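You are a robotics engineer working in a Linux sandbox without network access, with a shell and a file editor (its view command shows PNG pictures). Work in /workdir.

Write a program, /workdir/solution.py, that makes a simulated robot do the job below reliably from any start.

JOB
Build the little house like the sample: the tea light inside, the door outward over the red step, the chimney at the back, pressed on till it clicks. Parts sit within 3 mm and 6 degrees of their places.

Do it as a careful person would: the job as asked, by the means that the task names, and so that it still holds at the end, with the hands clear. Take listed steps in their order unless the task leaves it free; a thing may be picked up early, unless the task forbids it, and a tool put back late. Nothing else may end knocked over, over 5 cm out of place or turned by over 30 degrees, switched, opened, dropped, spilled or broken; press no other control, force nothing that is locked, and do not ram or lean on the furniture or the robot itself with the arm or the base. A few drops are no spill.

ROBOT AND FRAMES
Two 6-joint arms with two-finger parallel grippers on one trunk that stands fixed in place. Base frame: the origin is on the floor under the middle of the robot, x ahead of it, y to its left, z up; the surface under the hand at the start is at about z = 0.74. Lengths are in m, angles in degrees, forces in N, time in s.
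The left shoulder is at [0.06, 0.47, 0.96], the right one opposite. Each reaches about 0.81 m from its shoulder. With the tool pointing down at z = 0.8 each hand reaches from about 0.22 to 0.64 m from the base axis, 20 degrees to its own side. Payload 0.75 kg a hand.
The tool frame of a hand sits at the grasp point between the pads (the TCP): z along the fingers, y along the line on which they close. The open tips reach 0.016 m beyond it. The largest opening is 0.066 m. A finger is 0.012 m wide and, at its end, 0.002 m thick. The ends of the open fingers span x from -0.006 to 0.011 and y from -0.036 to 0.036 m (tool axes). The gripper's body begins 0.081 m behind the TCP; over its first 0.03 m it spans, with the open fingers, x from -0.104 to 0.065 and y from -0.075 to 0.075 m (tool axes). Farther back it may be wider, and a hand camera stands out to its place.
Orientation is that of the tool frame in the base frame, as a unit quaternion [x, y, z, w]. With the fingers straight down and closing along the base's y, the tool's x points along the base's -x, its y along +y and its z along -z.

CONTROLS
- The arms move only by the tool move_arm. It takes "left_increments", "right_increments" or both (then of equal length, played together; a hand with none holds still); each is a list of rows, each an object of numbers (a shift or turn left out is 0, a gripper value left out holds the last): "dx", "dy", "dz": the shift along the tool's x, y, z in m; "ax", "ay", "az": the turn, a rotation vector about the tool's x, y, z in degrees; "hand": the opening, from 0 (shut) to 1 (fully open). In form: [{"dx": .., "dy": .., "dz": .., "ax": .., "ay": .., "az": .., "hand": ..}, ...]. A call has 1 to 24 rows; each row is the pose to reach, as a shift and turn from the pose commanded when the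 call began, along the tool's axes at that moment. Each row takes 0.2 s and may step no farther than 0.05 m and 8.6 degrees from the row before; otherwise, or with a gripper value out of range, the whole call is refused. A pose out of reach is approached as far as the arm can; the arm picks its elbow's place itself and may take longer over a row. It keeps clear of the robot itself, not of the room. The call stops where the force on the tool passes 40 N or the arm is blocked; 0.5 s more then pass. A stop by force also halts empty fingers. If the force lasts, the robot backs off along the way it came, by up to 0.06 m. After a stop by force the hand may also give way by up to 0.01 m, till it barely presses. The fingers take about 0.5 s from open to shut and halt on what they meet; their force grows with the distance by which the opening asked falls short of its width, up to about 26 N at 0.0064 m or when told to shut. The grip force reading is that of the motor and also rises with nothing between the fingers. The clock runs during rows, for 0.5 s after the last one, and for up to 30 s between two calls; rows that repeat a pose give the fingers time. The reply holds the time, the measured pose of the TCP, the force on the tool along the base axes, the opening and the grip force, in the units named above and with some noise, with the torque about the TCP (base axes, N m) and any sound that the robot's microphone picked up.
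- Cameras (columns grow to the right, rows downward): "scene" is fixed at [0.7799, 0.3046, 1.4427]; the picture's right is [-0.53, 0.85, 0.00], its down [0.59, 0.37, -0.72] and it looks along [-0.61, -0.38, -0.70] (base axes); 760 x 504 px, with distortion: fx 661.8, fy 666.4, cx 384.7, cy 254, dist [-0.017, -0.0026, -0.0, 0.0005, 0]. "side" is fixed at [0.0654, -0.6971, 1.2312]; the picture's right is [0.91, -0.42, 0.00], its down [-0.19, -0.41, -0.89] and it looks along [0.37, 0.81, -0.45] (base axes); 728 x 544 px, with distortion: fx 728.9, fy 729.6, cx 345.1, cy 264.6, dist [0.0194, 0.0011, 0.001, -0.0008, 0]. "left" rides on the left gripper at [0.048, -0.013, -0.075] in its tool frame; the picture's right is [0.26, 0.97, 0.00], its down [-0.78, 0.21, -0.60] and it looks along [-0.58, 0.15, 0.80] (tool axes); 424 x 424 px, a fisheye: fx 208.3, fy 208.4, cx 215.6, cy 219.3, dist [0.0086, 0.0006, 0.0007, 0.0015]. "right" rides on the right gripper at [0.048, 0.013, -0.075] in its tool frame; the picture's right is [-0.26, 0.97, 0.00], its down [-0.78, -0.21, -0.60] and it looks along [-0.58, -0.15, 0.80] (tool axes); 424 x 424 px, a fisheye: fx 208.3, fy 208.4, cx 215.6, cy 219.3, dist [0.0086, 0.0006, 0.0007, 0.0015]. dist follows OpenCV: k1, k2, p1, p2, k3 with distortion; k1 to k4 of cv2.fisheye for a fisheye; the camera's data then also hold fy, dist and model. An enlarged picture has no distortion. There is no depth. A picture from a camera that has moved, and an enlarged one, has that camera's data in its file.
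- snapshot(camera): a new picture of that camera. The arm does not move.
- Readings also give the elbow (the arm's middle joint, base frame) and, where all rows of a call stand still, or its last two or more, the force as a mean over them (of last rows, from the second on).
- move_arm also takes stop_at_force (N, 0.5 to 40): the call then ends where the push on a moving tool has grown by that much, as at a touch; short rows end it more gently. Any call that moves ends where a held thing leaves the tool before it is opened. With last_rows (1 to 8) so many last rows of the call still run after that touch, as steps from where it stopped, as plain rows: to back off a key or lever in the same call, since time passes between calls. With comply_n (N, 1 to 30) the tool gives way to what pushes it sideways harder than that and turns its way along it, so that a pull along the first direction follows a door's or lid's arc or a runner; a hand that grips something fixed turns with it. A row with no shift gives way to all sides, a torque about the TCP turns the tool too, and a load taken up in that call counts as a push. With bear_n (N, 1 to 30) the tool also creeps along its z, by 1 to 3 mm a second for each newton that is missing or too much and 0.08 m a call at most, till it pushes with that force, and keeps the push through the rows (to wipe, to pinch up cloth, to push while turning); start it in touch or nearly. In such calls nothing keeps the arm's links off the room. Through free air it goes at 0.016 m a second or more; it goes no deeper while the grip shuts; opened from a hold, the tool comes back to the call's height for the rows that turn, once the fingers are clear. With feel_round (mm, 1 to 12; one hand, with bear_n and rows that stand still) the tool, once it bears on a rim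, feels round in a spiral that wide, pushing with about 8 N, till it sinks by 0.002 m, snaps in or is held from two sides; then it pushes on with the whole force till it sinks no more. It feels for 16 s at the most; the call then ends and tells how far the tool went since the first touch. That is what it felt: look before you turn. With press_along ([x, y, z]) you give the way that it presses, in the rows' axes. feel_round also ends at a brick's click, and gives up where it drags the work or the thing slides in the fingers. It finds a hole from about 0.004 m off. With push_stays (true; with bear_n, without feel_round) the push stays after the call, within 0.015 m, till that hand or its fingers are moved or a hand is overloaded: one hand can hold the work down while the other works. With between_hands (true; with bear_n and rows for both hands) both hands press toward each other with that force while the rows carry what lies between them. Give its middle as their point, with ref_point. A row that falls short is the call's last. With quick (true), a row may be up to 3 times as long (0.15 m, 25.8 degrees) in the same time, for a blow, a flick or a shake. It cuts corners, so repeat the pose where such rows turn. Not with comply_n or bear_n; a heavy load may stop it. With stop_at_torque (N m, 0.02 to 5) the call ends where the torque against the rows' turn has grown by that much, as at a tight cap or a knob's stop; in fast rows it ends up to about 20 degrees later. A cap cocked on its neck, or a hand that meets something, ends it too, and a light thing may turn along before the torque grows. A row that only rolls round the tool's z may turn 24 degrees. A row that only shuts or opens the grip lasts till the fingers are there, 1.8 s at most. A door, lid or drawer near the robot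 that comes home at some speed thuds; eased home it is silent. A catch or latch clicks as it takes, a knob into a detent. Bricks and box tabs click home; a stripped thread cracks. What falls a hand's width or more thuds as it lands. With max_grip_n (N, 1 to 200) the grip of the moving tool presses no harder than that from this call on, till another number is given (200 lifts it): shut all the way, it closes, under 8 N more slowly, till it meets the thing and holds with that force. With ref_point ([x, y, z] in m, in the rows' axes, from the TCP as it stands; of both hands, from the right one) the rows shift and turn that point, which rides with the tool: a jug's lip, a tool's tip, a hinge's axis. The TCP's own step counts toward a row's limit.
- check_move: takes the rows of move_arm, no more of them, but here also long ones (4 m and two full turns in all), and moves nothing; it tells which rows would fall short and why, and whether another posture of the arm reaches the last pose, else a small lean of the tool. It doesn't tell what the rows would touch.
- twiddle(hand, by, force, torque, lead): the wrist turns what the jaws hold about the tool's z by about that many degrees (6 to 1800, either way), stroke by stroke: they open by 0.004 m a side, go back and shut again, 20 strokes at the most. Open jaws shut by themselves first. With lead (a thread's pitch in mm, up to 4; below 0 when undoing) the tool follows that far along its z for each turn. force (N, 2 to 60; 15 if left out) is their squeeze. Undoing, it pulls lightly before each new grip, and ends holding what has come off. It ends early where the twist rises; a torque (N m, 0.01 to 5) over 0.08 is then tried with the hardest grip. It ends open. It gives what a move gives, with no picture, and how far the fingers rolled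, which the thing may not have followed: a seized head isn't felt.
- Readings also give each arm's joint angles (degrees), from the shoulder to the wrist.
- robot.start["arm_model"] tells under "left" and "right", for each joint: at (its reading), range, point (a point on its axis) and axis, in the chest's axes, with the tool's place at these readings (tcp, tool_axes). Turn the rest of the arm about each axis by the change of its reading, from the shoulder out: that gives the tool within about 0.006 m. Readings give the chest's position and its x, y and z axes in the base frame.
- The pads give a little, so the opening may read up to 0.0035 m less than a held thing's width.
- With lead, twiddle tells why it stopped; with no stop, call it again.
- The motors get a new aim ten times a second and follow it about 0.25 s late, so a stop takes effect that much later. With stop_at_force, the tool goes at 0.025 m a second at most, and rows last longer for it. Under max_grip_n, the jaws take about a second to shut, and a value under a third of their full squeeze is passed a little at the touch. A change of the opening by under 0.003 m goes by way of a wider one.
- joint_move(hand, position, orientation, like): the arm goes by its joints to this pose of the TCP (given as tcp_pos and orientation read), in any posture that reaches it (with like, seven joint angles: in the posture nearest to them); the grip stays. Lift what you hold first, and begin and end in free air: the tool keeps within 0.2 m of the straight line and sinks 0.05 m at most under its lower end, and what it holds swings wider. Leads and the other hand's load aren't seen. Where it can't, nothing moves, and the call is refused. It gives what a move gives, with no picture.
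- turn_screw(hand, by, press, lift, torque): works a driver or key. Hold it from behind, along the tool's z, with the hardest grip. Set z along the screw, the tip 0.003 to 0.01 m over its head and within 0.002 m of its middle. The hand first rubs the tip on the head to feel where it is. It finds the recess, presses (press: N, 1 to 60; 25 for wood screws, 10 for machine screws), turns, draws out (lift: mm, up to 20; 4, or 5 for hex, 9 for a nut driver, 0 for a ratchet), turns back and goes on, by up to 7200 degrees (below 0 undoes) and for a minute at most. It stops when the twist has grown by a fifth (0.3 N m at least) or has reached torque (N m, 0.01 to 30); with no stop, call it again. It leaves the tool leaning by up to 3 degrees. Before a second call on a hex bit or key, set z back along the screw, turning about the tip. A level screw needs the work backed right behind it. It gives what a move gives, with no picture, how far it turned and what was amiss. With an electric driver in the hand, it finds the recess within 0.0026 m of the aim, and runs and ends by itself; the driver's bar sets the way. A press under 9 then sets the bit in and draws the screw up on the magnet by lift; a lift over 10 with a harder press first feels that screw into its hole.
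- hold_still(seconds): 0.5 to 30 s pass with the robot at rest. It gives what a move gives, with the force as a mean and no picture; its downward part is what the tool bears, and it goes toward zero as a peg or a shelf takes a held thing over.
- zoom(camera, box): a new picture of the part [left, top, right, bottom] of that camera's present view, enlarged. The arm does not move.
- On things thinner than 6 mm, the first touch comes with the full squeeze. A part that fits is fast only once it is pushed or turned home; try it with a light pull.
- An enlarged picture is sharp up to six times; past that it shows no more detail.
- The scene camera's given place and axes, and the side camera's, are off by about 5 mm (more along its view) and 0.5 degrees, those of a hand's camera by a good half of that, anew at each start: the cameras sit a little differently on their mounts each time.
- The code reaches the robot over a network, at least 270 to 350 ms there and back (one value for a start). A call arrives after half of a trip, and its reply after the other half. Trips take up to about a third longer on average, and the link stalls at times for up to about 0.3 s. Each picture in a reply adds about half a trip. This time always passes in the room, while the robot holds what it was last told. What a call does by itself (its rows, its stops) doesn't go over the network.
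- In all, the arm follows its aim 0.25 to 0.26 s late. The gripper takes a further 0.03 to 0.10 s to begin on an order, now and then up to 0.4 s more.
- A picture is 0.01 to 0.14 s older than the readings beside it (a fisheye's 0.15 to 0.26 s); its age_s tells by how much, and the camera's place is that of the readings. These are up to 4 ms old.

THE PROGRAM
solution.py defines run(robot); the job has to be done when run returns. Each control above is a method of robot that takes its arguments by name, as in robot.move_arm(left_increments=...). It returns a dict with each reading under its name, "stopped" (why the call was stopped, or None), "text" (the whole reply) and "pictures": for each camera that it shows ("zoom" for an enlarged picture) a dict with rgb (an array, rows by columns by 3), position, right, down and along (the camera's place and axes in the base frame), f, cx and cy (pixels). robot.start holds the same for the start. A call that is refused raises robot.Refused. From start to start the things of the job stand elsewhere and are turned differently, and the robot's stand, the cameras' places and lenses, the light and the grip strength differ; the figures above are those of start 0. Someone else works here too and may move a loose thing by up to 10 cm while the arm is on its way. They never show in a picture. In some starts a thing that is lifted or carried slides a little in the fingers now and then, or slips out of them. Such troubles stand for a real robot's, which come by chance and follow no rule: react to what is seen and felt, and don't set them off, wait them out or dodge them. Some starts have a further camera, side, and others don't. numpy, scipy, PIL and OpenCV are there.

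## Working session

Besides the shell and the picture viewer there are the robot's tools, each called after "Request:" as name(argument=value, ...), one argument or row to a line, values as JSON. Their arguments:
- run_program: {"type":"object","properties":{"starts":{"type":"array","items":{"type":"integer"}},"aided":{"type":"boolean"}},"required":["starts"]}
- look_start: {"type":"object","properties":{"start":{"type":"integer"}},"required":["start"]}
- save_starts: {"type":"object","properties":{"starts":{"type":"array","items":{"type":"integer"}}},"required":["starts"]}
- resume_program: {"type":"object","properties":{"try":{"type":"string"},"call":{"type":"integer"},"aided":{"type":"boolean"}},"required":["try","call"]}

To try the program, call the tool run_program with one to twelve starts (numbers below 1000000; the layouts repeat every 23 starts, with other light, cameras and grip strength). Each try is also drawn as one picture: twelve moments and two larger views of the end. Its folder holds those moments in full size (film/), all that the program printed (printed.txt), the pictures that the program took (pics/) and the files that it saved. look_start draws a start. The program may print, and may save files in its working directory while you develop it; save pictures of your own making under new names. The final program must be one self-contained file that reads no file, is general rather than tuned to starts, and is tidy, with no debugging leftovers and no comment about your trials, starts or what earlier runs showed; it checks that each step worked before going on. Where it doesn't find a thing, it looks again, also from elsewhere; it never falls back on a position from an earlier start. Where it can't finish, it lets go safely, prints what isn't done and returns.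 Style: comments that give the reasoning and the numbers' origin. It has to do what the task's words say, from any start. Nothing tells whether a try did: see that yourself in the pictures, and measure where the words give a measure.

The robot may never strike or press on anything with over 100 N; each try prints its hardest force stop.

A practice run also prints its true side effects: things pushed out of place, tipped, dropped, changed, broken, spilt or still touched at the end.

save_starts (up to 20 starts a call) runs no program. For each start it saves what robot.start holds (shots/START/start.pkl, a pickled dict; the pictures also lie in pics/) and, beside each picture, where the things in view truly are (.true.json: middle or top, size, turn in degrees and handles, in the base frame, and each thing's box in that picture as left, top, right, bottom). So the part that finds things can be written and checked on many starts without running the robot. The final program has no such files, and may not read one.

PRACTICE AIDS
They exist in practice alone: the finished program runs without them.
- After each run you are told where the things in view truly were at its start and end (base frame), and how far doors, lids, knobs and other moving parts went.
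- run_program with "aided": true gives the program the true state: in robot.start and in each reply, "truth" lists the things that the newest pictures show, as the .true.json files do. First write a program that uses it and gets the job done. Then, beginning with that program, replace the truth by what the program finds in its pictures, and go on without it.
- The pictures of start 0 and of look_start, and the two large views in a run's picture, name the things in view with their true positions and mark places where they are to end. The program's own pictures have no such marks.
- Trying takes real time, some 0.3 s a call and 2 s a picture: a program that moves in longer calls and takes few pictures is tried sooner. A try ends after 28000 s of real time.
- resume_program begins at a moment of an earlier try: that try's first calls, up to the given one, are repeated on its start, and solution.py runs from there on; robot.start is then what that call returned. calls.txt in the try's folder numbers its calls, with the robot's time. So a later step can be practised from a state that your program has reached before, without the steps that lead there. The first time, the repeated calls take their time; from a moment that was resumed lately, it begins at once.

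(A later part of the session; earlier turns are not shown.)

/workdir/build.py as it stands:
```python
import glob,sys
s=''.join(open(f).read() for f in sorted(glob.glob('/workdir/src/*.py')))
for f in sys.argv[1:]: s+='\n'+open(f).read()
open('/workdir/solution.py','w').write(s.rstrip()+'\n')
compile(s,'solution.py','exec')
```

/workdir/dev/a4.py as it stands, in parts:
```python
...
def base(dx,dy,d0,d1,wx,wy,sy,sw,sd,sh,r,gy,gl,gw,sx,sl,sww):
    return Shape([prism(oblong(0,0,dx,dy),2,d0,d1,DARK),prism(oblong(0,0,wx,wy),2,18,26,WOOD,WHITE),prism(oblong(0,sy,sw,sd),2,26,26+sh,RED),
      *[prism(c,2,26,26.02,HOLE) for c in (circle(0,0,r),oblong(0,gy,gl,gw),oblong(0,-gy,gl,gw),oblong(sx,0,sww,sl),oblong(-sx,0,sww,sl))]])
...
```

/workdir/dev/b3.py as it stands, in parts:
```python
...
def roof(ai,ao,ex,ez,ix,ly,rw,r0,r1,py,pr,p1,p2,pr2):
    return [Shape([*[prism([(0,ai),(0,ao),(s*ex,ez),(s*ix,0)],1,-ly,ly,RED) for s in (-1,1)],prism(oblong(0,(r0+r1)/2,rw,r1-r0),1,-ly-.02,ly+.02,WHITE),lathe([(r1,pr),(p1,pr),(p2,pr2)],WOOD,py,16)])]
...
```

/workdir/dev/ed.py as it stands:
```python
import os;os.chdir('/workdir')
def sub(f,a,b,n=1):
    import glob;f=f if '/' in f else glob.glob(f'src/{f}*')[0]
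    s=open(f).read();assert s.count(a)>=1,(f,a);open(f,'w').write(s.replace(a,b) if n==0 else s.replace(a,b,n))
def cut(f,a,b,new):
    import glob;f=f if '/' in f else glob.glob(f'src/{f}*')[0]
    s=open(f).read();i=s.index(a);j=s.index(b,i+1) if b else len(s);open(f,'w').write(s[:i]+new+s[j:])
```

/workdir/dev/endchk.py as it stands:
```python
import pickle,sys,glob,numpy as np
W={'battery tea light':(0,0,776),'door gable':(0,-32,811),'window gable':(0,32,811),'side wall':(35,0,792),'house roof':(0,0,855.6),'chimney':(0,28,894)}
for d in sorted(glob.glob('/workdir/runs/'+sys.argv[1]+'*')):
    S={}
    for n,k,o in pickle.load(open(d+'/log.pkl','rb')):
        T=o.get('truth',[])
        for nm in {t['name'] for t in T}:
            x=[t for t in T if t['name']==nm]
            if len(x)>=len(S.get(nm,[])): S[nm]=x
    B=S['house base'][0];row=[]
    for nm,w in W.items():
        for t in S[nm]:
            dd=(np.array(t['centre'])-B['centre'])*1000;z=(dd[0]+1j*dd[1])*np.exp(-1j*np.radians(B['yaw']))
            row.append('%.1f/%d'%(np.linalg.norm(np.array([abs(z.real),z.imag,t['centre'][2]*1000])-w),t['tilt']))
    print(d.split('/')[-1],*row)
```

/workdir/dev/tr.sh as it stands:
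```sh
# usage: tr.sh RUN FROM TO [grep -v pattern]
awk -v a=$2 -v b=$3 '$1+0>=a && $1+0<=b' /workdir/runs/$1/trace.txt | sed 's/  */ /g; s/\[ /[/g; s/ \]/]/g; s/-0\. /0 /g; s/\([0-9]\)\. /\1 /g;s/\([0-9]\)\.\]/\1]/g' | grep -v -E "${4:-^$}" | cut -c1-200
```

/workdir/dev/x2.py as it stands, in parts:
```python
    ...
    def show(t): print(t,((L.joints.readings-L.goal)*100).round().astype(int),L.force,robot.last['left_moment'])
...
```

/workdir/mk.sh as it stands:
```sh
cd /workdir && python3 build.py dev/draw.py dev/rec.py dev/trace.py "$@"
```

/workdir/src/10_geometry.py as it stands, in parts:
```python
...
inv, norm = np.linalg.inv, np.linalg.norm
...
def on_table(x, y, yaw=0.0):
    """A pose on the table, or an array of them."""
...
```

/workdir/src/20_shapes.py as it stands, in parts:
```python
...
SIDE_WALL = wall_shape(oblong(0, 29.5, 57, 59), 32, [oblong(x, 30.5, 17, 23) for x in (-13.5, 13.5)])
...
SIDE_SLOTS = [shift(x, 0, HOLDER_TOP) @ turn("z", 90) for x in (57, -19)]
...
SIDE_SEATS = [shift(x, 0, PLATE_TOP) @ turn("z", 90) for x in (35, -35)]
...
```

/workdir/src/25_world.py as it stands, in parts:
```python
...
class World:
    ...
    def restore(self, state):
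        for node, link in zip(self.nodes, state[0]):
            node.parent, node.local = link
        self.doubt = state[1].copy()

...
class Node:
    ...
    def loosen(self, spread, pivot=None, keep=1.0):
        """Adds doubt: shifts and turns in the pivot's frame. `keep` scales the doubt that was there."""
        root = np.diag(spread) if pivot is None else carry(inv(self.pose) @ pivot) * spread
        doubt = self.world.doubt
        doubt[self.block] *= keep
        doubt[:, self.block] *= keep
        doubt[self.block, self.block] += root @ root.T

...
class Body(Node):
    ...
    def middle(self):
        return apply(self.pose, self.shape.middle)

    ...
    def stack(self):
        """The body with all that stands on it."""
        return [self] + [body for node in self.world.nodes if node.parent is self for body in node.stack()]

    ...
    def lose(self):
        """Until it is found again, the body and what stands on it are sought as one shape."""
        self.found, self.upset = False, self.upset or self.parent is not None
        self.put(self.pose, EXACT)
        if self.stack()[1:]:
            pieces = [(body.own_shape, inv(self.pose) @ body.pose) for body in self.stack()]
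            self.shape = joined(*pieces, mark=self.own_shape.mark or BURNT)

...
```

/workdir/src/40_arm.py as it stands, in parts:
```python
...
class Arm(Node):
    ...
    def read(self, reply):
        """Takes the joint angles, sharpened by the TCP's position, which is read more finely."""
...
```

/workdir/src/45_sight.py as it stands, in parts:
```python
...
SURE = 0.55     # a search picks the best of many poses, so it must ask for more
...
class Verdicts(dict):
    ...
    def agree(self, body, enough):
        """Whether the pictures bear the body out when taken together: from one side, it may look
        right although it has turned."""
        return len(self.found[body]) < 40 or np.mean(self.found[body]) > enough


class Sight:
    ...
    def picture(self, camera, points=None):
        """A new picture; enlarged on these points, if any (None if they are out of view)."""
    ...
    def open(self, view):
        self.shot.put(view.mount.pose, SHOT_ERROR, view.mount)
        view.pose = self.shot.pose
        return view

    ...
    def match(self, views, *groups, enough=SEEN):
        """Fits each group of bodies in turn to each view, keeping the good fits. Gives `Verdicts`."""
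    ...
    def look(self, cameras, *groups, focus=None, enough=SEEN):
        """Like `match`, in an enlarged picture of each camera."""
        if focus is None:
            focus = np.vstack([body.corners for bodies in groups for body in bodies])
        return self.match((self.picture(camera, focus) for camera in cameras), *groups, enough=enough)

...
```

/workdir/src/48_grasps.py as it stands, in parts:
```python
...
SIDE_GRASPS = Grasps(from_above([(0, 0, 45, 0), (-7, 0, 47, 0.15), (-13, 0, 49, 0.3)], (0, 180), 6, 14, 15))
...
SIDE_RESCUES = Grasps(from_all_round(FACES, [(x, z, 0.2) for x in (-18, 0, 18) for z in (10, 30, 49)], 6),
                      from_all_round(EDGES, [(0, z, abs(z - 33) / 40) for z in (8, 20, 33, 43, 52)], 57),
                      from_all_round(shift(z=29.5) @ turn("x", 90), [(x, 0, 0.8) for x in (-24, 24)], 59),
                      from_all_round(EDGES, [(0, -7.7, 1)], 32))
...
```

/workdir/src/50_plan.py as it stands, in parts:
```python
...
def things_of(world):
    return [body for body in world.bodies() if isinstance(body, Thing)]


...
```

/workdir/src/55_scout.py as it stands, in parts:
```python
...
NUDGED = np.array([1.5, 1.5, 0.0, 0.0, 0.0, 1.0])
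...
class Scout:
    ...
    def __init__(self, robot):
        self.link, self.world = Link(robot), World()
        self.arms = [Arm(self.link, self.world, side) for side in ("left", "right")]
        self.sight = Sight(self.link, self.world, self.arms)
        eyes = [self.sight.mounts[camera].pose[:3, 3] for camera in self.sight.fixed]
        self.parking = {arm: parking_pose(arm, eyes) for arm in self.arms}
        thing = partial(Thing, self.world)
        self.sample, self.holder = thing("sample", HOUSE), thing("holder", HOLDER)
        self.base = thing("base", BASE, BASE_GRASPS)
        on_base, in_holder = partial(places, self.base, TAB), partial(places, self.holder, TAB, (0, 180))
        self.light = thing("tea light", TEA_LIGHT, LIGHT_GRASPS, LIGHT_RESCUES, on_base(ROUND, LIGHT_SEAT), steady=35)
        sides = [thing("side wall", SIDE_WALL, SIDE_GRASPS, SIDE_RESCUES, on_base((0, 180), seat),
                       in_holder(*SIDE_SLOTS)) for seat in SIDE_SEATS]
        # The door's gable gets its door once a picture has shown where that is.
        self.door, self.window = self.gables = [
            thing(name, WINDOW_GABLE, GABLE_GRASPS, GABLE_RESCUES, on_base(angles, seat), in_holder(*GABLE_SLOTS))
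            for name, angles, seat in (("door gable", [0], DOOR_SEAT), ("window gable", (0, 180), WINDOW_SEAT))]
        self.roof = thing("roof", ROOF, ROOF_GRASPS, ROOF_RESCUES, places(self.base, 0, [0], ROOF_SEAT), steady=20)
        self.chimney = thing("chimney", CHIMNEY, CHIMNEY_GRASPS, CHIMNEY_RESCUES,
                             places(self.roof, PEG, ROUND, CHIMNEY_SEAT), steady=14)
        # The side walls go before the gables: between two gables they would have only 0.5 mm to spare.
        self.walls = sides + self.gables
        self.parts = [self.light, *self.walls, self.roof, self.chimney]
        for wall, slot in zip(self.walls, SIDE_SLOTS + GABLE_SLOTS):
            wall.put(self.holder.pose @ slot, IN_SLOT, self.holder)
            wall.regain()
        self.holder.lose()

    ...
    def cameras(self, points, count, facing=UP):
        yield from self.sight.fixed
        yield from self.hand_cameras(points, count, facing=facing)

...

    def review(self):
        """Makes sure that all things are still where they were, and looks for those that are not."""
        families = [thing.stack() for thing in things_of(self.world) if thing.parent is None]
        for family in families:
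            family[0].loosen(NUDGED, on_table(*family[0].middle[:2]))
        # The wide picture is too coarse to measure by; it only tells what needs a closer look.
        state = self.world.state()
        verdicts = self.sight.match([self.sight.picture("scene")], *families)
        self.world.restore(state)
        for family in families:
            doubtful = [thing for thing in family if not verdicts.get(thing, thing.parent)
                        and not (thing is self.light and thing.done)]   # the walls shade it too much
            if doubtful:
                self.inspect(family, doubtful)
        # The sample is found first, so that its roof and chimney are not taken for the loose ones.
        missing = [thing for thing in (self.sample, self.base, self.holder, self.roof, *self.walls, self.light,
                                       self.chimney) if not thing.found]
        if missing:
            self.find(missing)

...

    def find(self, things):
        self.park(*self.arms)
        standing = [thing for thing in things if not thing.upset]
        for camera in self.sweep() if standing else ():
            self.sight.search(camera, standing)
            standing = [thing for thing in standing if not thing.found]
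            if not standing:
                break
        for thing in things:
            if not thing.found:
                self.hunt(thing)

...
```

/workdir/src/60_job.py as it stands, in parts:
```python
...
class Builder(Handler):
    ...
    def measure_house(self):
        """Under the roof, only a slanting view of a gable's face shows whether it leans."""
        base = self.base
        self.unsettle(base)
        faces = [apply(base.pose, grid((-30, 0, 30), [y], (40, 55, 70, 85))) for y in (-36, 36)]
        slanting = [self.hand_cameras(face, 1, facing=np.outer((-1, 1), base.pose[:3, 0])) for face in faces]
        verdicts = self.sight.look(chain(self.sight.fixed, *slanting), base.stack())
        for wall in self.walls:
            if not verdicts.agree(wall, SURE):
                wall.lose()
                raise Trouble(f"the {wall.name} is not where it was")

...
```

Request:
run_program(
  starts=[203,147,148,149,150,151,152,153,154,155],
  aided=true,
)

```text
start 203: the program ran to its end; ended at 815 s after 378 calls; force stops 0; side effects: none; picture: runs/037_start203/film.png
truly, at the start (base frame, m): house base middle [0.475, -0.066, 0.754], turned -74.0 degrees; battery tea light middle [0.304, 0.021, 0.758], turned -55.0 degrees; door gable middle [0.345, 0.147, 0.801], turned 4.0 degrees; window gable middle [0.339, 0.223, 0.801], turned 4.0 degrees; side wall middle [0.342, 0.185, 0.782], turned 4.0 degrees; side wall middle [0.347, 0.11, 0.782], turned 4.0 degrees; house roof middle [0.293, -0.142, 0.777], turned -27.0 degrees; chimney middle [0.304, -0.039, 0.752], turned 87.0 degrees; parts holder middle [0.343, 0.166, 0.748], turned -86.0 degrees; blue rag middle [0.589, 0.216, 0.743], its own corners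 [[0.507, 0.286, 0.743], [0.519, 0.139, 0.743], [0.665, 0.147, 0.746], [0.654, 0.294, 0.743]], 100% lying open; sample card middle [0.299, -0.315, 0.752], turned -90.0 degrees; finished house middle [0.421, -0.333, 0.823], turned -89.0 degrees
truly, at the end (base frame, m): house base middle [0.408, 0.001, 0.754], turned -85.0 degrees; battery tea light middle [0.408, 0.001, 0.776], turned -52.0 degrees; door gable middle [0.376, -0.001, 0.811], turned -85.0 degrees; window gable middle [0.44, 0.004, 0.811], turned -86.0 degrees; side wall middle [0.405, 0.036, 0.792], turned 5.0 degrees; side wall middle [0.411, -0.034, 0.792], turned 5.0 degrees; house roof middle [0.408, 0.001, 0.856], turned -86.0 degrees; chimney middle [0.436, 0.003, 0.894], turned 64.0 degrees; finished house middle [0.421, -0.333, 0.823], turned -89.0 degrees; sample card middle [0.299, -0.315, 0.752], turned -90.0 degrees; staff middle [0.425, -0.537, 0.817], turned -90.0 degrees; hat bobble middle [0.28, -0.55, 0.749], turned -90.0 degrees; toy drum middle [0.34, -0.55, 0.752], turned -90.0 degrees; nutcracker arm middle [0.425, -0.585, 0.78], turned -90.0 degrees; parts holder middle [0.425, -0.585, 0.754], turned -90.0 degrees; parts holder middle [0.341, 0.168, 0.748], turned -86.0 degrees
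The house is built.

start 147: the program ran to its end; ended at 933 s after 406 calls; force stops 0; side effects: none; picture: runs/037_start147/film.png
truly, at the start (base frame, m): house base middle [0.56, -0.076, 0.754], turned -179.0 degrees; battery tea light middle [0.414, -0.071, 0.758], turned -100.0 degrees; door gable middle [0.528, 0.122, 0.801], turned -15.0 degrees; window gable middle [0.548, 0.196, 0.801], turned -15.0 degrees; side wall middle [0.538, 0.159, 0.782], turned -15.0 degrees; side wall middle [0.518, 0.085, 0.782], turned -15.0 degrees; house roof middle [0.38, -0.179, 0.777], turned 11.0 degrees; chimney middle [0.512, -0.214, 0.752], turned -169.0 degrees; parts holder middle [0.533, 0.141, 0.748], turned -105.0 degrees; sample card middle [0.399, -0.315, 0.752], turned -90.0 degrees; blue rag middle [0.689, 0.216, 0.743], its own corners [[0.607, 0.286, 0.743], [0.619, 0.139, 0.743], [0.765, 0.147, 0.746], [0.754, 0.294, 0.743]], 100% lying open
truly, at the end (base frame, m): house base middle [0.424, -0.005, 0.754], turned 179.0 degrees; battery tea light middle [0.425, -0.005, 0.776], turned -40.0 degrees; door gable middle [0.425, 0.028, 0.811], turned 179.0 degrees; window gable middle [0.423, -0.037, 0.811], turned -1.0 degrees; side wall middle [0.459, -0.006, 0.792], turned -91.0 degrees; side wall middle [0.389, -0.004, 0.792], turned -91.0 degrees; house roof middle [0.424, -0.005, 0.856], turned 179.0 degrees; chimney middle [0.423, -0.033, 0.894], turned 7.0 degrees; staff middle [0.525, -0.537, 0.817], turned -90.0 degrees; hat bobble middle [0.38, -0.55, 0.749], turned -90.0 degrees; sample card middle [0.399, -0.315, 0.752], turned -90.0 degrees; toy drum middle [0.44, -0.55, 0.752], turned -90.0 degrees;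 nutcracker body middle [0.415, -0.65, 0.778], turned -100.0 degrees; nutcracker arm middle [0.525, -0.585, 0.78], turned -90.0 degrees; finished house middle [0.574, -0.326, 0.823], turned -75.0 degrees; parts holder middle [0.525, -0.585, 0.754], turned -90.0 degrees
The house is built.

start 148: the program ran to its end; ended at 1035 s after 466 calls; force stops 0; side effects: none; picture: runs/037_start148/film.png
truly, at the start (base frame, m): house base middle [0.572, -0.103, 0.754], turned 18.0 degrees; battery tea light middle [0.408, -0.064, 0.758], turned -39.0 degrees; door gable middle [0.489, 0.079, 0.801], turned 9.0 degrees; window gable middle [0.477, 0.154, 0.801], turned 9.0 degrees; side wall middle [0.483, 0.117, 0.782], turned 9.0 degrees; side wall middle [0.495, 0.042, 0.782], turned 9.0 degrees; house roof middle [0.428, -0.229, 0.777], turned -89.0 degrees; chimney middle [0.361, -0.15, 0.752], turned -88.0 degrees; parts holder middle [0.486, 0.098, 0.748], turned -81.0 degrees; sample card middle [0.399, -0.365, 0.752], turned -90.0 degrees; finished house middle [0.546, -0.402, 0.823], turned -70.0 degrees; blue rag middle [0.689, 0.166, 0.743], its own corners [[0.607, 0.236, 0.743], [0.619, 0.089, 0.743], [0.765, 0.097, 0.746], [0.754, 0.244, 0.743]], 100% lying open
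truly, at the end (base frame, m): house base middle [0.43, -0.048, 0.754], turned -32.0 degrees; battery tea light middle [0.43, -0.048, 0.776], turned -100.0 degrees; door gable middle [0.413, -0.075, 0.811], turned -33.0 degrees; window gable middle [0.447, -0.021, 0.811], turned -33.0 degrees; side wall middle [0.4, -0.029, 0.792], turned -123.0 degrees; side wall middle [0.459, -0.067, 0.792], turned 57.0 degrees; house roof middle [0.43, -0.048, 0.856], turned -32.0 degrees; chimney middle [0.445, -0.024, 0.894], turned -122.0 degrees; sample card middle [0.399, -0.365, 0.752], turned -90.0 degrees; staff middle [0.525, -0.587, 0.817], turned -90.0 degrees; hat bobble middle [0.38, -0.6, 0.749], turned -90.0 degrees; finished house middle [0.546, -0.402, 0.823], turned -70.0 degrees; toy drum middle [0.44, -0.6, 0.752], turned -90.0 degrees; nutcracker body middle [0.415, -0.7, 0.778], turned -100.0 degrees; nutcracker arm middle [0.525, -0.635, 0.78], turned -90.0 degrees; parts holder middle [0.525, -0.635, 0.754], turned -90.0 degrees
The house is built.

start 149: the program ran to its end; ended at 799 s after 345 calls; force stops 0; side effects: none; picture: runs/037_start149/film.png
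truly, at the start (base frame, m): house base middle [0.469, -0.159, 0.754], turned -44.0 degrees; battery tea light middle [0.234, 0.042, 0.758], turned 146.0 degrees; door gable middle [0.368, 0.065, 0.801], turned -27.0 degrees; window gable middle [0.402, 0.133, 0.801], turned -27.0 degrees; side wall middle [0.385, 0.099, 0.782], turned -27.0 degrees; side wall middle [0.351, 0.031, 0.782], turned -27.0 degrees; house roof middle [0.294, -0.248, 0.777], turned -101.0 degrees; chimney middle [0.306, -0.049, 0.752], turned -107.0 degrees; finished house middle [0.462, -0.377, 0.823], turned -76.0 degrees; parts holder middle [0.377, 0.082, 0.748], turned -117.0 degrees; sample card middle [0.299, -0.365, 0.752], turned -90.0 degrees; staff middle [0.425, -0.587, 0.817], turned -90.0 degrees; decoupage glue lid middle [0.583, -0.602, 0.832], turned -110.0 degrees; toy drum middle [0.34, -0.6, 0.752], turned -90.0 degrees
truly, at the end (base frame, m): house base middle [0.394, -0.097, 0.754], turned -84.0 degrees; battery tea light middle [0.394, -0.097, 0.776], turned -28.0 degrees; door gable middle [0.362, -0.101, 0.811], turned -84.0 degrees; window gable middle [0.426, -0.094, 0.811], turned -84.0 degrees; side wall middle [0.391, -0.062, 0.792], turned 6.0 degrees; side wall middle [0.398, -0.132, 0.792], turned 6.0 degrees; house roof middle [0.395, -0.097, 0.856], turned -84.0 degrees; chimney middle [0.422, -0.094, 0.894], turned -70.0 degrees; staff middle [0.425, -0.587, 0.817], turned -90.0 degrees; sample card middle [0.299, -0.365, 0.752], turned -90.0 degrees; finished house middle [0.462, -0.377, 0.823], turned -76.0 degrees; hat bobble middle [0.28, -0.6, 0.749], turned -90.0 degrees; toy drum middle [0.34, -0.6, 0.752], turned -90.0 degrees; nutcracker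 arm middle [0.425, -0.635, 0.78], turned -90.0 degrees; parts holder middle [0.425, -0.635, 0.754], turned -90.0 degrees; nutcracker body middle [0.315, -0.7, 0.778], turned -100.0 degrees
no side
The house is built.

start 150: the program ran to its end; ended at 797 s after 387 calls; force stops 0; side effects: none; picture: runs/037_start150/film.png
truly, at the start (base frame, m): house base middle [0.425, -0.023, 0.754], turned -33.0 degrees; battery tea light middle [0.306, -0.056, 0.758], turned -178.0 degrees; door gable middle [0.465, 0.143, 0.801], turned 13.0 degrees; window gable middle [0.449, 0.217, 0.801], turned 13.0 degrees; side wall middle [0.457, 0.18, 0.782], turned 13.0 degrees; side wall middle [0.473, 0.106, 0.782], turned 13.0 degrees; house roof middle [0.385, -0.172, 0.777], turned -85.0 degrees; chimney middle [0.298, -0.147, 0.752], turned -42.0 degrees; sample card middle [0.349, -0.315, 0.752], turned -90.0 degrees; finished house middle [0.464, -0.33, 0.823], turned -116.0 degrees; parts holder middle [0.461, 0.162, 0.748], turned -77.0 degrees
truly, at the end (base frame, m): house base middle [0.42, -0.017, 0.754], turned -5.0 degrees; battery tea light middle [0.419, -0.017, 0.776], turned -155.0 degrees; door gable middle [0.417, -0.05, 0.811], turned -6.0 degrees; window gable middle [0.422, 0.015, 0.811], turned -5.0 degrees; side wall middle [0.385, -0.014, 0.792], turned -95.0 degrees; side wall middle [0.455, -0.021, 0.792], turned -95.0 degrees; house roof middle [0.42, -0.018, 0.856], turned -5.0 degrees; chimney middle [0.422, 0.009, 0.894], turned -106.0 degrees; staff middle [0.475, -0.537, 0.817], turned -90.0 degrees; sample card middle [0.349, -0.315, 0.752], turned -90.0 degrees; hat bobble middle [0.33, -0.55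, 0.749], turned -90.0 degrees; finished house middle [0.464, -0.33, 0.823], turned -116.0 degrees; toy drum middle [0.39, -0.55, 0.752], turned -90.0 degrees; nutcracker arm middle [0.475, -0.585, 0.78], turned -90.0 degrees; nutcracker body middle [0.365, -0.65, 0.778], turned -100.0 degrees; parts holder middle [0.475, -0.585, 0.754], turned -90.0 degrees
@268 Trouble: the roof is not where it was.
The house is built.

start 151: the program ran to its end; ended at 1171 s after 554 calls; force stops 0; side effects: none; picture: runs/037_start151/film.png
truly, at the start (base frame, m): house base middle [0.513, -0.042, 0.754], turned -63.0 degrees; battery tea light middle [0.368, -0.09, 0.758], turned -60.0 degrees; door gable middle [0.417, 0.126, 0.801], turned -27.0 degrees; window gable middle [0.451, 0.194, 0.801], turned -27.0 degrees; side wall middle [0.434, 0.16, 0.782], turned -27.0 degrees; side wall middle [0.4, 0.093, 0.782], turned -27.0 degrees; house roof middle [0.374, -0.194, 0.777], turned 90.0 degrees; chimney middle [0.367, 0.004, 0.752], turned -101.0 degrees; parts holder middle [0.426, 0.143, 0.748], turned -117.0 degrees; finished house middle [0.517, -0.255, 0.823], turned -114.0 degrees; sample card middle [0.349, -0.315, 0.752], turned -90.0 degrees; blue rag middle [0.639, 0.216, 0.743], its own corners [[0.557, 0.286, 0.743], [0.569, 0.139, 0.743], [0.715, 0.147, 0.746], [0.704, 0.294, 0.743]], 100% lying open
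truly, at the end (base frame, m): house base middle [0.425, -0.029, 0.754], turned -98.0 degrees; battery tea light middle [0.426, -0.029, 0.776], turned -152.0 degrees; door gable middle [0.394, -0.024, 0.811], turned -97.0 degrees; window gable middle [0.457, -0.033, 0.811], turned -98.0 degrees; side wall middle [0.43, 0.006, 0.792], turned -8.0 degrees; side wall middle [0.421, -0.063, 0.792], turned -8.0 degrees; house roof middle [0.426, -0.029, 0.856], turned -98.0 degrees; chimney middle [0.454, -0.033, 0.894], turned -81.0 degrees; staff middle [0.475, -0.537, 0.817], turned -90.0 degrees; sample card middle [0.349, -0.315, 0.752], turned -90.0 degrees; hat bobble middle [0.33, -0.55, 0.749], turned -90.0 degrees; toy drum middle [0.39, -0.55, 0.752], turned -90.0 degrees; nutcracker arm middle [0.475, -0.585, 0.78], turned -90.0 degrees; nutcracker body middle [0.365, -0.65, 0.778], turned -100.0 degrees; parts holder middle [0.475, -0.585, 0.754], turned -90.0 degrees; finished house middle [0.517, -0.255, 0.823], turned -114.0 degrees
@50 Trouble: the tea light is not where it was.
The house is built.

start 152: the program ran to its end; ended at 817 s after 392 calls; force stops 0; side effects: none; picture: runs/037_start152/film.png
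truly, at the start (base frame, m): house base middle [0.455, 0.017, 0.754], turned 156.0 degrees; battery tea light middle [0.273, 0.04, 0.758], turned 54.0 degrees; door gable middle [0.366, 0.176, 0.801], turned 21.0 degrees; window gable middle [0.34, 0.247, 0.801], turned 21.0 degrees; side wall middle [0.353, 0.212, 0.782], turned 21.0 degrees; side wall middle [0.38, 0.141, 0.782], turned 21.0 degrees; house roof middle [0.295, -0.112, 0.777], turned 102.0 degrees; chimney middle [0.407, -0.1, 0.752], turned -13.0 degrees; parts holder middle [0.36, 0.194, 0.748], turned -69.0 degrees; sample card middle [0.299, -0.265, 0.752], turned -90.0 degrees; finished house middle [0.468, -0.261, 0.823], turned -55.0 degrees; blue rag middle [0.589, 0.266, 0.743], its own corners [[0.507, 0.336, 0.743], [0.519, 0.189, 0.743], [0.665, 0.197, 0.746], [0.654, 0.344, 0.743]], 100% lying open
truly, at the end (base frame, m): house base middle [0.408, 0.016, 0.754], turned 158.0 degrees; battery tea light middle [0.408, 0.016, 0.776], turned 151.0 degrees; door gable middle [0.419, 0.046, 0.811], turned 157.0 degrees; window gable middle [0.396, -0.014, 0.811], turned -23.0 degrees; side wall middle [0.44, 0.003, 0.792], turned -112.0 degrees; side wall middle [0.376, 0.03, 0.792], turned -112.0 degrees; house roof middle [0.408, 0.016, 0.856], turned 158.0 degrees; chimney middle [0.397, -0.01, 0.894], turned -12.0 degrees; staff middle [0.425, -0.487, 0.817], turned -90.0 degrees; toy drum middle [0.34, -0.5, 0.752], turned -90.0 degrees; hat bobble middle [0.28, -0.5, 0.749], turned -90.0 degrees; nutcracker arm middle [0.425, -0.535, 0.78], turned -90.0 degrees; nutcracker body middle [0.315, -0.6, 0.778], turned -100.0 degrees; sample card middle [0.299, -0.265, 0.752], turned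 -90.0 degrees; nutcracker arm middle [0.425, -0.583, 0.78], turned -90.0 degrees; parts holder middle [0.425, -0.535, 0.754], turned -90.0 degrees
@313 Trouble: the chimney is not where it was.
The house is built.

start 153: the program ran to its end; ended at 798 s after 354 calls; force stops 0; side effects: none; picture: runs/037_start153/film.png
truly, at the start (base frame, m): house base middle [0.415, -0.064, 0.754], turned -68.0 degrees; battery tea light middle [0.27, 0.006, 0.758], turned 110.0 degrees; door gable middle [0.382, 0.098, 0.801], turned 2.0 degrees; window gable middle [0.379, 0.173, 0.801], turned 2.0 degrees; side wall middle [0.38, 0.136, 0.782], turned 2.0 degrees; side wall middle [0.383, 0.06, 0.782], turned 2.0 degrees; house roof middle [0.295, -0.236, 0.777], turned -84.0 degrees; chimney middle [0.266, -0.132, 0.752], turned -33.0 degrees; parts holder middle [0.381, 0.117, 0.748], turned -88.0 degrees; finished house middle [0.452, -0.276, 0.823], turned -93.0 degrees; sample card middle [0.299, -0.365, 0.752], turned -90.0 degrees
truly, at the end (base frame, m): house base middle [0.394, -0.061, 0.754], turned -69.0 degrees; battery tea light middle [0.395, -0.06, 0.776], turned -18.0 degrees; door gable middle [0.364, -0.072, 0.811], turned -69.0 degrees; window gable middle [0.424, -0.049, 0.811], turned -68.0 degrees; side wall middle [0.382, -0.028, 0.792], turned 21.0 degrees; side wall middle [0.407, -0.093, 0.792], turned 21.0 degrees; house roof middle [0.394, -0.061, 0.856], turned -69.0 degrees; chimney middle [0.42, -0.051, 0.894], turned -165.0 degrees; staff middle [0.425, -0.587, 0.817], turned -90.0 degrees; sample card middle [0.299, -0.365, 0.752], turned -90.0 degrees; finished house middle [0.452, -0.276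, 0.823], turned -93.0 degrees; toy drum middle [0.34, -0.6, 0.752], turned -90.0 degrees; hat bobble middle [0.28, -0.6, 0.749], turned -90.0 degrees; nutcracker arm middle [0.425, -0.635, 0.78], turned -90.0 degrees; parts holder middle [0.425, -0.635, 0.754], turned -90.0 degrees; nutcracker body middle [0.315, -0.7, 0.778], turned -100.0 degrees
no side
The house is built.

start 154: the program ran to its end; ended at 1364 s after 576 calls; force stops 0; side effects: none; picture: runs/037_start154/film.png
truly, at the start (base frame, m): house base middle [0.431, -0.015, 0.754], turned -89.0 degrees; battery tea light middle [0.285, 0.006, 0.758], turned 157.0 degrees; door gable middle [0.29, 0.138, 0.801], turned 4.0 degrees; window gable middle [0.285, 0.214, 0.801], turned 4.0 degrees; side wall middle [0.288, 0.176, 0.782], turned 4.0 degrees; side wall middle [0.293, 0.1, 0.782], turned 4.0 degrees; house roof middle [0.397, -0.171, 0.777], turned -176.0 degrees; chimney middle [0.338, -0.03, 0.752], turned -110.0 degrees; sample card middle [0.299, -0.315, 0.752], turned -90.0 degrees; parts holder middle [0.289, 0.157, 0.748], turned -86.0 degrees; finished house middle [0.474, -0.339, 0.823], turned -83.0 degrees; blue rag middle [0.589, 0.216, 0.743], its own corners [[0.507, 0.286, 0.743], [0.519, 0.139, 0.743], [0.665, 0.147, 0.746], [0.654, 0.294, 0.743]], 100% lying open
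truly, at the end (base frame, m): house base middle [0.43, -0.016, 0.754], turned -89.0 degrees; door gable middle [0.397, -0.017, 0.811], turned -89.0 degrees; window gable middle [0.462, -0.016, 0.811], turned -89.0 degrees; side wall middle [0.429, 0.019, 0.792], turned 1.0 degrees; side wall middle [0.431, -0.051, 0.792], turned 1.0 degrees; house roof middle [0.428, -0.017, 0.856], turned -89.0 degrees; chimney middle [0.338, -0.03, 0.752], turned -110.0 degrees; staff middle [0.425, -0.537, 0.817], turned -90.0 degrees; sample card middle [0.299, -0.315, 0.752], turned -90.0 degrees; hat bobble middle [0.28, -0.55, 0.749], turned -90.0 degrees; toy drum middle [0.34, -0.55, 0.752], turned -90.0 degrees; finished house middle [0.474, -0.339, 0.823], turned -83.0 degrees; nutcracker arm middle [0.425, -0.585, 0.78], turned -90.0 degrees; nutcracker body middle [0.315, -0.65, 0.778], turned -100.0 degrees; parts holder middle [0.425, -0.585, 0.754], turned -90.0 degrees; nutcracker arm middle [0.425, -0.633, 0.78], turned -90.0 degrees
@292 Trouble: the roof slipped out of the fingers.
@460 Trouble: the side wall is not to be found.
@575 Trouble: the side wall is not to be found.
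Not done; not in place: side wall, window gable, roof, chimney.

start 155: the program ran to its end; ended at 892 s after 421 calls; force stops 0; side effects: none; picture: runs/037_start155/film.png
truly, at the start (base frame, m): house base middle [0.573, -0.137, 0.754], turned 38.0 degrees; battery tea light middle [0.41, -0.052, 0.758], turned 66.0 degrees; door gable middle [0.471, 0.089, 0.801], turned 8.0 degrees; window gable middle [0.461, 0.164, 0.801], turned 8.0 degrees; side wall middle [0.466, 0.126, 0.782], turned 8.0 degrees; side wall middle [0.476, 0.051, 0.782], turned 8.0 degrees; house roof middle [0.421, -0.227, 0.777], turned -85.0 degrees; chimney middle [0.434, -0.124, 0.752], turned -57.0 degrees; parts holder middle [0.469, 0.107, 0.748], turned -82.0 degrees; sample card middle [0.399, -0.365, 0.752], turned -90.0 degrees
truly, at the end (base frame, m): house base middle [0.464, -0.055, 0.754], turned -14.0 degrees; battery tea light middle [0.463, -0.056, 0.776], turned -12.0 degrees; door gable middle [0.457, -0.087, 0.811], turned -14.0 degrees; window gable middle [0.472, -0.024, 0.811], turned -14.0 degrees; side wall middle [0.43, -0.047, 0.792], turned -104.0 degrees; side wall middle [0.498, -0.064, 0.792], turned 76.0 degrees; house roof middle [0.464, -0.055, 0.856], turned -14.0 degrees; chimney middle [0.471, -0.028, 0.894], turned -103.0 degrees; sample card middle [0.399, -0.365, 0.752], turned -90.0 degrees; staff middle [0.525, -0.587, 0.817], turned -90.0 degrees; hat bobble middle [0.38, -0.6, 0.749], turned -90.0 degrees; toy drum middle [0.44, -0.6, 0.752], turned -90.0 degrees; finished house middle [0.559, -0.333, 0.823], turned -107.0 degrees; nutcracker body middle [0.415, -0.7, 0.778], turned -100.0 degrees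; nutcracker arm middle [0.525, -0.635, 0.78], turned -90.0 degrees; parts holder middle [0.525, -0.635, 0.754], turned -90.0 degrees
The house is built.
```

```bash
cd /workdir && python3 dev/endchk.py 037 | cut -c1-100; sh dev/tr.sh 037_start154 283 462 'glide|likely|\* sample\+' | cut -c1-175 | head -48
```

```text
037_start147 1.0/0 1.1/1 0.4/0 0.4/0 0.4/0 0.4/0 0.5/0
037_start148 0.0/0 0.1/0 0.1/0 0.6/0 0.8/0 0.4/0 0.3/0
037_start149 0.0/0 0.7/0 0.4/0 0.7/0 0.4/0 1.1/0 0.2/0
037_start150 1.0/0 1.1/0 0.8/0 0.1/0 1.0/0 1.1/0 1.9/0
037_start151 1.0/0 0.9/0 0.6/0 0.4/0 1.1/0 1.1/0 1.3/0
037_start152 0.0/0 1.0/0 0.3/0 0.5/0 1.0/0 0.4/0 0.5/0
037_start153 1.4/0 0.5/0 0.5/0 0.6/0 0.8/0 0.4/0 0.1/0
037_start154 0.0/0 1.1/1 0.6/0 0.4/0 0.4/0 2.3/0 186.5/0
037_start155 1.4/0 1.2/0 0.3/0 0.5/0 0.5/0 0.4/0 0.3/0
037_start203 0.0/0 0.8/0 0.2/0 0.1/0 0.1/0 0.4/0 0.5/0
 284 607 see right base+ 0.85/161 [-0.2 0.1 0 0 0 -0] | roof 0.85/305 [-1.2 0.9 -0.3 0.7 1.1 -0]
 285 607 see scene base+ 0.85/370 [0.2 0.1 0 0 0 0] | roof 0.94/218 [0 0.1 0.6 0 0 0]
 286 607 see side base+ 0.95/194 [0.1 0.1 0 0 0 0] | roof 0.91/185 [0.1 0.1 -0.3 0 0 -0.1]
 292 628 !! move_arm {'stopped': 'stopped in row 3 (right hand): the held thing left the tool; the commanded pose is now the measured one'}
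 292 629 TROUBLE the roof slipped out of the fingers
 292 629 RECOVER
 298 644 see scene* sample 0.81/269 | holder 1.00/316 | base+ 0.47/411 | chimney 1.00/28 
 298 644 see MISS side wall window gable
 298 644 INSPECT base,tea light,side wall,side wall,door gable,window gable side wall,window gable
 299 644 see scene base+ 0.49/927 [0.2 0.4 0.1 0 0 0.1]
 299 644 see MISS side wall window gable
 300 644 see side base+ 0.49/847 [0 0.1 0.1 0 0 -0.1]
 300 644 see MISS side wall side wall door gable
 303 655 see MISS side wall side wall door gable window gable
 304 655 see right base+ 0.28/711 [-0.5 0 0 0 0.1 -0]
 304 655 see MISS base side wall side wall door gable window gable
 307 666 see MISS side wall side wall door gable window gable
 308 666 see left base+ 0.38/720 [-0.6 0.6 -0.4 0.1 0 0]
 308 666 see MISS base side wall side wall door gable window gable
 308 666 FIND roof,side wall,window gable
 309 672 HUNT roof
 311 672 HUNT_AT roof [545 -50 750] 
 315 680 see MISS sample base side wall door gable
 315 680 see MISS sample base side wall door gable
 319 691 see MISS holder base side wall door gable
 319 691 see MISS holder base side wall door gable
 322 696 see MISS side wall
 323 696 try scene roof 0.05 [433 -5 818 -105 12 -136] [0.13 0.17 0.13 0.15 0.12 0.12 0.11 0.12] [312, 313, 316, 320, 323]
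 323 696 HUNT_AT roof [428.6 -11.9 861.3] 
 328 718 see MISS side wall door gable
 336 736 see MISS side wall
 337 736 try scene roof 0.90 [429 -12 818 0 0 -88] [0.83 0.89 0.9 0.83 0.83 0.83 0.82 0.89 0.89] [324, 325, 329, 332, 337]
 337 736 => roof [428.7 -11.8 855.6] tilt 0 yaw -88 TRUE [428 -17 856] tilt 0 yaw -89.0
 337 736 HUNT side wall
 339 736 HUNT_AT side wall [205 -35 750] 
 352 776 try scene side wall 0.00 [208 -71 768 -84 51 50] [0.09 0.14 0.03 0.01 0.14 0.03 0.03 0.01] [340, 341, 345, 349, 352]
 352 776 HUNT_AT side wall [431.7 -46.5 791.8] 
 364 809 try scene side wall 0.21 [432 -46 765 0 1 2] [0.11 0.05 0.13 0.09 0.06 0.1 0.19 0.17 0.26] [353, 354, 357, 360, 364]
 364 809 HUNT_AT side wall [420 -500 750] 
 376 838 try scene side wall 0.37 [428 -562 758 -18 118 119] [0.34 0.31 0.28 0.32 0.23 0.26 0.37 0.17] [365, 366, 370, 373, 376]
 376 838 HUNT_AT side wall [525.2 -46.5 791.8] 
 388 874 see MISS side wall
 389 874 try scene side wall 0.06 [481 -35 811 -66 -63 -59] [0.13 0.1 0.11 0.08 0.09 0.06 0.15 0.03] [377, 378, 382, 385, 389]
 389 874 HUNT_AT side wall [478.4 34.4 791.8] 
 401 902 try scene side wall 0.03 [477 2 778 30 27 -85] [0.07 0.07 0.06 0.08 0.07 0.05 0.06 0.1] [390, 391, 394, 397, 401]
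 401 902 HUNT_AT side wall [384.9 34.4 791.8] 
 414 940 try scene side wall 0.55 [275 111 760 -76 70 -63] [0.76 0.56 0.18 0.27 0.14 0.13 0.55 0.13] [402, 403, 407, 410, 414]
 414 940 HUNT_AT side wall [300.7 113.4 757.6] 
```

```bash
cd /workdir && cat > /tmp/e.py <<'EOF'
exec(open('/workdir/dev/ed.py').read())
cut('55','    def review(self):','    def find(self, things):','''    def missing(self):
        """The sample comes first, so that its roof and chimney are not taken for the loose ones."""
        things = self.sample, self.base, self.holder, self.roof, *self.walls, self.light, self.chimney
        return [thing for thing in things if not thing.found]

    def is_shut_in(self, part):
        """Whether the house shades a part too much for it to show. It can't get out of there either."""
        roofed = part.parent is self.roof.parent is self.base and part not in (self.roof, *self.gables)
        return roofed or part is self.light and part.done

    def review(self):
        """Makes sure that all things are still where they were, and looks for those that are not."""
        for _ in range(2):
            self.check_places()
            if not self.missing():
                return
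            self.find(self.missing())

    def check_places(self):
        families = [thing.stack() for thing in things_of(self.world) if thing.parent is None]
        for family in families:
            family[0].loosen(NUDGED, on_table(*family[0].middle[:2]))
        # The wide picture is too coarse to measure by; it only tells what needs a closer look.
        state = self.world.state()
        verdicts = self.sight.match([self.sight.picture("scene")], *families)
        self.world.restore(state)
        for family in families:
            doubtful = [thing for thing in family if not (verdicts.get(thing, thing.parent) or self.is_shut_in(thing))]
            if doubtful:
                self.inspect(family, doubtful)

    def inspect(self, family, doubtful):
        """Looks closely at the doubtful things of one stack, and gives up those that are not there."""
        missed = []
        for camera in self.cameras(np.vstack([thing.corners for thing in doubtful]), 2):
            verdicts = self.sight.look([camera], family)
            doubtful = [thing for thing in doubtful if not verdicts.get(thing)]
            missed += [] if camera in self.sight.fixed else verdicts
            if not doubtful:
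                break
        if family[0] in (self.base, self.holder, self.sample) and any(thing.upset for thing in self.missing()):
            return      # a fallen part may lie on them and hide them, so that is to be found first
        for thing in doubtful:
            if thing in missed and thing.known:
                thing.lose()

''')
sub('60','''            if not verdicts.agree(wall, SURE):
''','''            if not verdicts.agree(wall, SURE) and not self.is_shut_in(wall):
''')
EOF
python3 /tmp/e.py; python3 build.py && python3 dev/lint.py | grep -v "undefined top"; cat dev/res.py dev/cfg_res.py; sed -n '290,294p' runs/037_start154/calls.txt; sed -n '/def homes/,/def shapes_at/p' src/50_plan.py
```

```text
# replays a log up to a call with that run's own versions of some functions, then goes on live
import textwrap as _tw
_old=open('/workdir/runs/%s/solution.py'%_RES[0]).read();_new={}
def _swap(owner,n):
    import re
    ind='    ' if owner else '';i=_old.index('\n'+ind+'def '+n+'(')+1
    j=i+re.search(r'\n(?:%s)?[^\s]'%ind,_old[i:]).start();l={};exec(_tw.dedent(_old[i:j]),globals(),l)
    _new[owner,n]=getattr(owner,n) if owner else globals()[n]
    setattr(owner,n,l[n]) if owner else globals().update({n:l[n]})
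class _Hybrid:
    def __init__(s,r):
        s.r=r;s.l=_pk.load(open('/workdir/runs/%s/log.pkl'%_RES[0],'rb'))[:_RES[1]+1];s.i=0;s.start=s.l[0][2];s.Refused=r.Refused
        for o,n in _SWAP: _swap(o,n)
    def __getattr__(s,n):
        def f(**k):
            if s.i>=_RES[1]: return getattr(s.r,n)(**k)
            s.i+=1;m,_,o=s.l[s.i];s.l[s.i]=None
            if m!=n: raise SystemExit('diverged at %d'%s.i)
            if s.i==_RES[1]:
                _T['fits']=[]
                for (ow,nm),fn in _new.items(): setattr(ow,nm,fn) if ow else globals().update({nm:fn})
            return o
        return f
_rinit=Rec.__init__
Rec.__init__=lambda s,r:_rinit(s,_Hybrid(r))
_RES=('028_start115',368);_SWAP=[(Sight,'match'),(Builder,'measure_house'),(None,'viewpoints'),(Arm,'steer')]
_lay=Builder.lay
def _l(arm,descent):
    if len(_T['robot'].log)>368: return _lay(arm,descent)
    arm.glide(descent.over(0), 1.0, 0.3)
    return not descent.place.home or descent.miss[2] < 2 and abs(descent.miss @ descent.place.pose[:3, 1]) < 1.1
Builder.lay=staticmethod(_l)
290 624.3 s move_arm
291 627.7 s move_arm
292 629.1 s move_arm
293 630.6 s move_arm
294 635.6 s move_arm
    def homes(self):
        """That on which the thing stands in a seat or a slot: a list of one, or empty."""
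        return [place.home for place in self.vacant([*self.seats, *self.slots]) if self.is_at(place, 4, 8)][:1]

    def has_room(self):
        """Whether the thing can be where it is thought to be: no more than a tab of it is inside others."""
        points, others = apply(self.pose, self.shape.feelers), obstacles_of(self.world, *self.stack())
        inside = [shape.distances(apply(inv(pose), points)) < -0.5 for shape, pose in others]
        return np.any(inside, axis=0).mean() < 0.25 or bool(self.homes())

    def shapes_at(self, pose):
```

```bash
cd /workdir && cat > /tmp/e.py <<'EOF'
exec(open('/workdir/dev/ed.py').read())
sub('55','''        roofed = part.parent is self.roof.parent is self.base and part not in (self.roof, *self.gables)
        return roofed or part is self.light and part.done
''','''        roofed = self.roof.known and norm((self.roof.middle - self.base.middle)[:2]) < 45
        return part.done and (part is self.light or roofed and part in self.sides)
''')
sub('55','''        sides = [thing("side wall", SIDE_WALL, SIDE_GRASPS, SIDE_RESCUES, on_base((0, 180), seat),
                       in_holder(*SIDE_SLOTS)) for seat in SIDE_SEATS]''','''        self.sides = [thing("side wall", SIDE_WALL, SIDE_GRASPS, SIDE_RESCUES, on_base((0, 180), seat),
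                            in_holder(*SIDE_SLOTS)) for seat in SIDE_SEATS]''')
sub('55','self.walls = sides + self.gables','self.walls = self.sides + self.gables')
EOF
python3 /tmp/e.py; python3 build.py && python3 dev/lint.py | grep -v "undefined top"; echo "_RES=('037_start154',292);_SWAP=[(Scout,'review'),(Scout,'inspect')]" > dev/cfg_res.py; sh mk.sh dev/cfg_res.py dev/res.py
```

```text
(no output)
```

Request:
resume_program(
  try="037_start154",
  call=292,
  aided=true,
)

```text
start 154: the program ran to its end; ended at 1046 s after 170 calls; force stops 0; side effects: none; picture: runs/038_start154/film.png
truly, at the start (base frame, m): house base middle [0.431, -0.015, 0.754], turned -89.0 degrees; battery tea light middle [0.285, 0.006, 0.758], turned 157.0 degrees; door gable middle [0.29, 0.138, 0.801], turned 4.0 degrees; window gable middle [0.285, 0.214, 0.801], turned 4.0 degrees; side wall middle [0.288, 0.176, 0.782], turned 4.0 degrees; side wall middle [0.293, 0.1, 0.782], turned 4.0 degrees; house roof middle [0.397, -0.171, 0.777], turned -176.0 degrees; chimney middle [0.338, -0.03, 0.752], turned -110.0 degrees; sample card middle [0.299, -0.315, 0.752], turned -90.0 degrees; parts holder middle [0.289, 0.157, 0.748], turned -86.0 degrees; finished house middle [0.474, -0.339, 0.823], turned -83.0 degrees; blue rag middle [0.589, 0.216, 0.743], its own corners [[0.507, 0.286, 0.743], [0.519, 0.139, 0.743], [0.665, 0.147, 0.746], [0.654, 0.294, 0.743]], 100% lying open
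truly, at the end (base frame, m): house base middle [0.43, -0.016, 0.754], turned -89.0 degrees; battery tea light middle [0.43, -0.016, 0.776], turned 69.0 degrees; door gable middle [0.396, -0.017, 0.811], turned -89.0 degrees; window gable middle [0.462, -0.016, 0.811], turned -89.0 degrees; side wall middle [0.429, 0.018, 0.792], turned 1.0 degrees; side wall middle [0.431, -0.051, 0.792], turned 2.0 degrees; house roof middle [0.431, -0.016, 0.856], turned -90.0 degrees; chimney middle [0.459, -0.016, 0.894], turned -134.0 degrees; staff middle [0.425, -0.537, 0.817], turned -90.0 degrees; sample card middle [0.299, -0.315, 0.752], turned -90.0 degrees; hat bobble middle [0.28, -0.55, 0.749], turned -90.0 degrees; toy drum middle [0.34, -0.55, 0.752], turned -90.0 degrees; finished house middle [0.474, -0.339, 0.823], turned -83.0 degrees; nutcracker arm middle [0.425, -0.585, 0.78], turned -90.0 degrees; nutcracker body middle [0.315, -0.65, 0.778], turned -100.0 degrees; parts holder middle [0.425, -0.585, 0.754], turned -90.0 degrees
@292 Trouble: the roof slipped out of the fingers.
The house is built.
```

```bash
cd /workdir; sh dev/tr.sh 038_start154 322 470 'glide|likely|see |TAKE|PUT|RELEASE' | cut -c1-230 | head -40; python3 dev/endchk.py 038
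```

```text
 323 725 try scene roof 0.14 [450 -20 859 3 138 7] [0.13 0.14 0.08 0.1 0.05 0.02 0.13 0.08] [312, 313, 316, 319, 323]
 323 725 HUNT_AT roof [428.6 -11.9 861.3] 
 336 759 try scene roof 0.93 [428 -12 818 0 0 -88] [0.86 0.93 0.86 0.93 0.86 0.86 0.12 0.21 0.93] [324, 325, 328, 331, 336]
 336 759 => roof [428.5 -11.7 855.5] tilt 0 yaw -88 TRUE [428 -17 856] tilt 0 yaw -89.0
 336 759 => roof [428.5 -11.7 855.5] tilt 0 yaw -88 TRUE [428 -17 856] tilt 0 yaw -89.0
 337 759 MEASURE_HOUSE
 346 790 POOL base 0.88/1403 tea 0.00/0 side 0.00/0 side 0.98/77 door 0.95/200 window 0.88/59 roof 0.89/1251
 346 790 => [0.7 -0.5 0.3 -0.1 -0.3 -0.3] [0.1 0.1 0.3 0.3 0.2 -0] [-0.3 0.1 0.2 0 0 -0] [0.3 -0.2 0.2 1.2 0 -0.1] [0.4 0.1 0.3 0.6 0 0.2] [0.3 -2.4 -0.1 0 0 -0]
 346 790 ADVANCE roof
 346 790 PICK right roof G(lean 15 hd 90 tip [0 0 52] w13)
 362 830 DELIVER right P(base [431 -12 818])
 402 922 => roof [-0.2 0.2 -0.3 -0.1 0 0.1]
 403 922 ADVANCE chimney
 403 922 PICK left chimney G(lean 20 hd -30 tip [0 0 11] w17)
 421 970 DELIVER left P(roof [459 -11 882])
 438 1002 DISAGREE chimney 0.65/97 t0.5 TRUE [460 -15 900] tilt 1 yaw -134.0
 441 1002 PRESS left 
 442 1002 !! move_arm {'heard': 'snap'}
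 451 1023 => chimney [0.1 0 0.6 0 0 -0.4]
 452 1023 MEASURE_HOUSE
 461 1040 POOL base 0.85/1457 tea 0.00/0 side 0.00/0 side 0.99/76 door 0.93/228 window 0.86/86 roof 0.89/1044 chimney 0.98/210
 461 1040 => [0.7 -0.5 0.3 -0.1 -0.3 -0.3] [0.1 0.1 0.3 0.2 0.2 0.1] [-0.4 0 0.2 0.4 0 -0] [-0.3 -0.3 0.2 2 0 -0.1] [0.4 0.1 0.3 -0.4 0 0] [0.1 0.7 -0.3 -0.1 0.1 -0.7] [0.1 0 0.6 0 0.1 -0.6]
 461 1040 LEAVE
038_start154 0.0/0 2.1/2 0.6/0 1.1/0 0.4/0 1.1/0 1.1/0
```

```bash
cd /workdir && cp -r src old/src_v12 && python3 build.py && python3 dev/lint.py | grep -v "undefined top"; cp solution.py old/solution_v12.py; md5sum solution.py; grep -c -i -E "truth|pickle|imwrite" solution.py
```

```text
9965dbf26ee3404a9578faa3b5941a5a  solution.py
0
```

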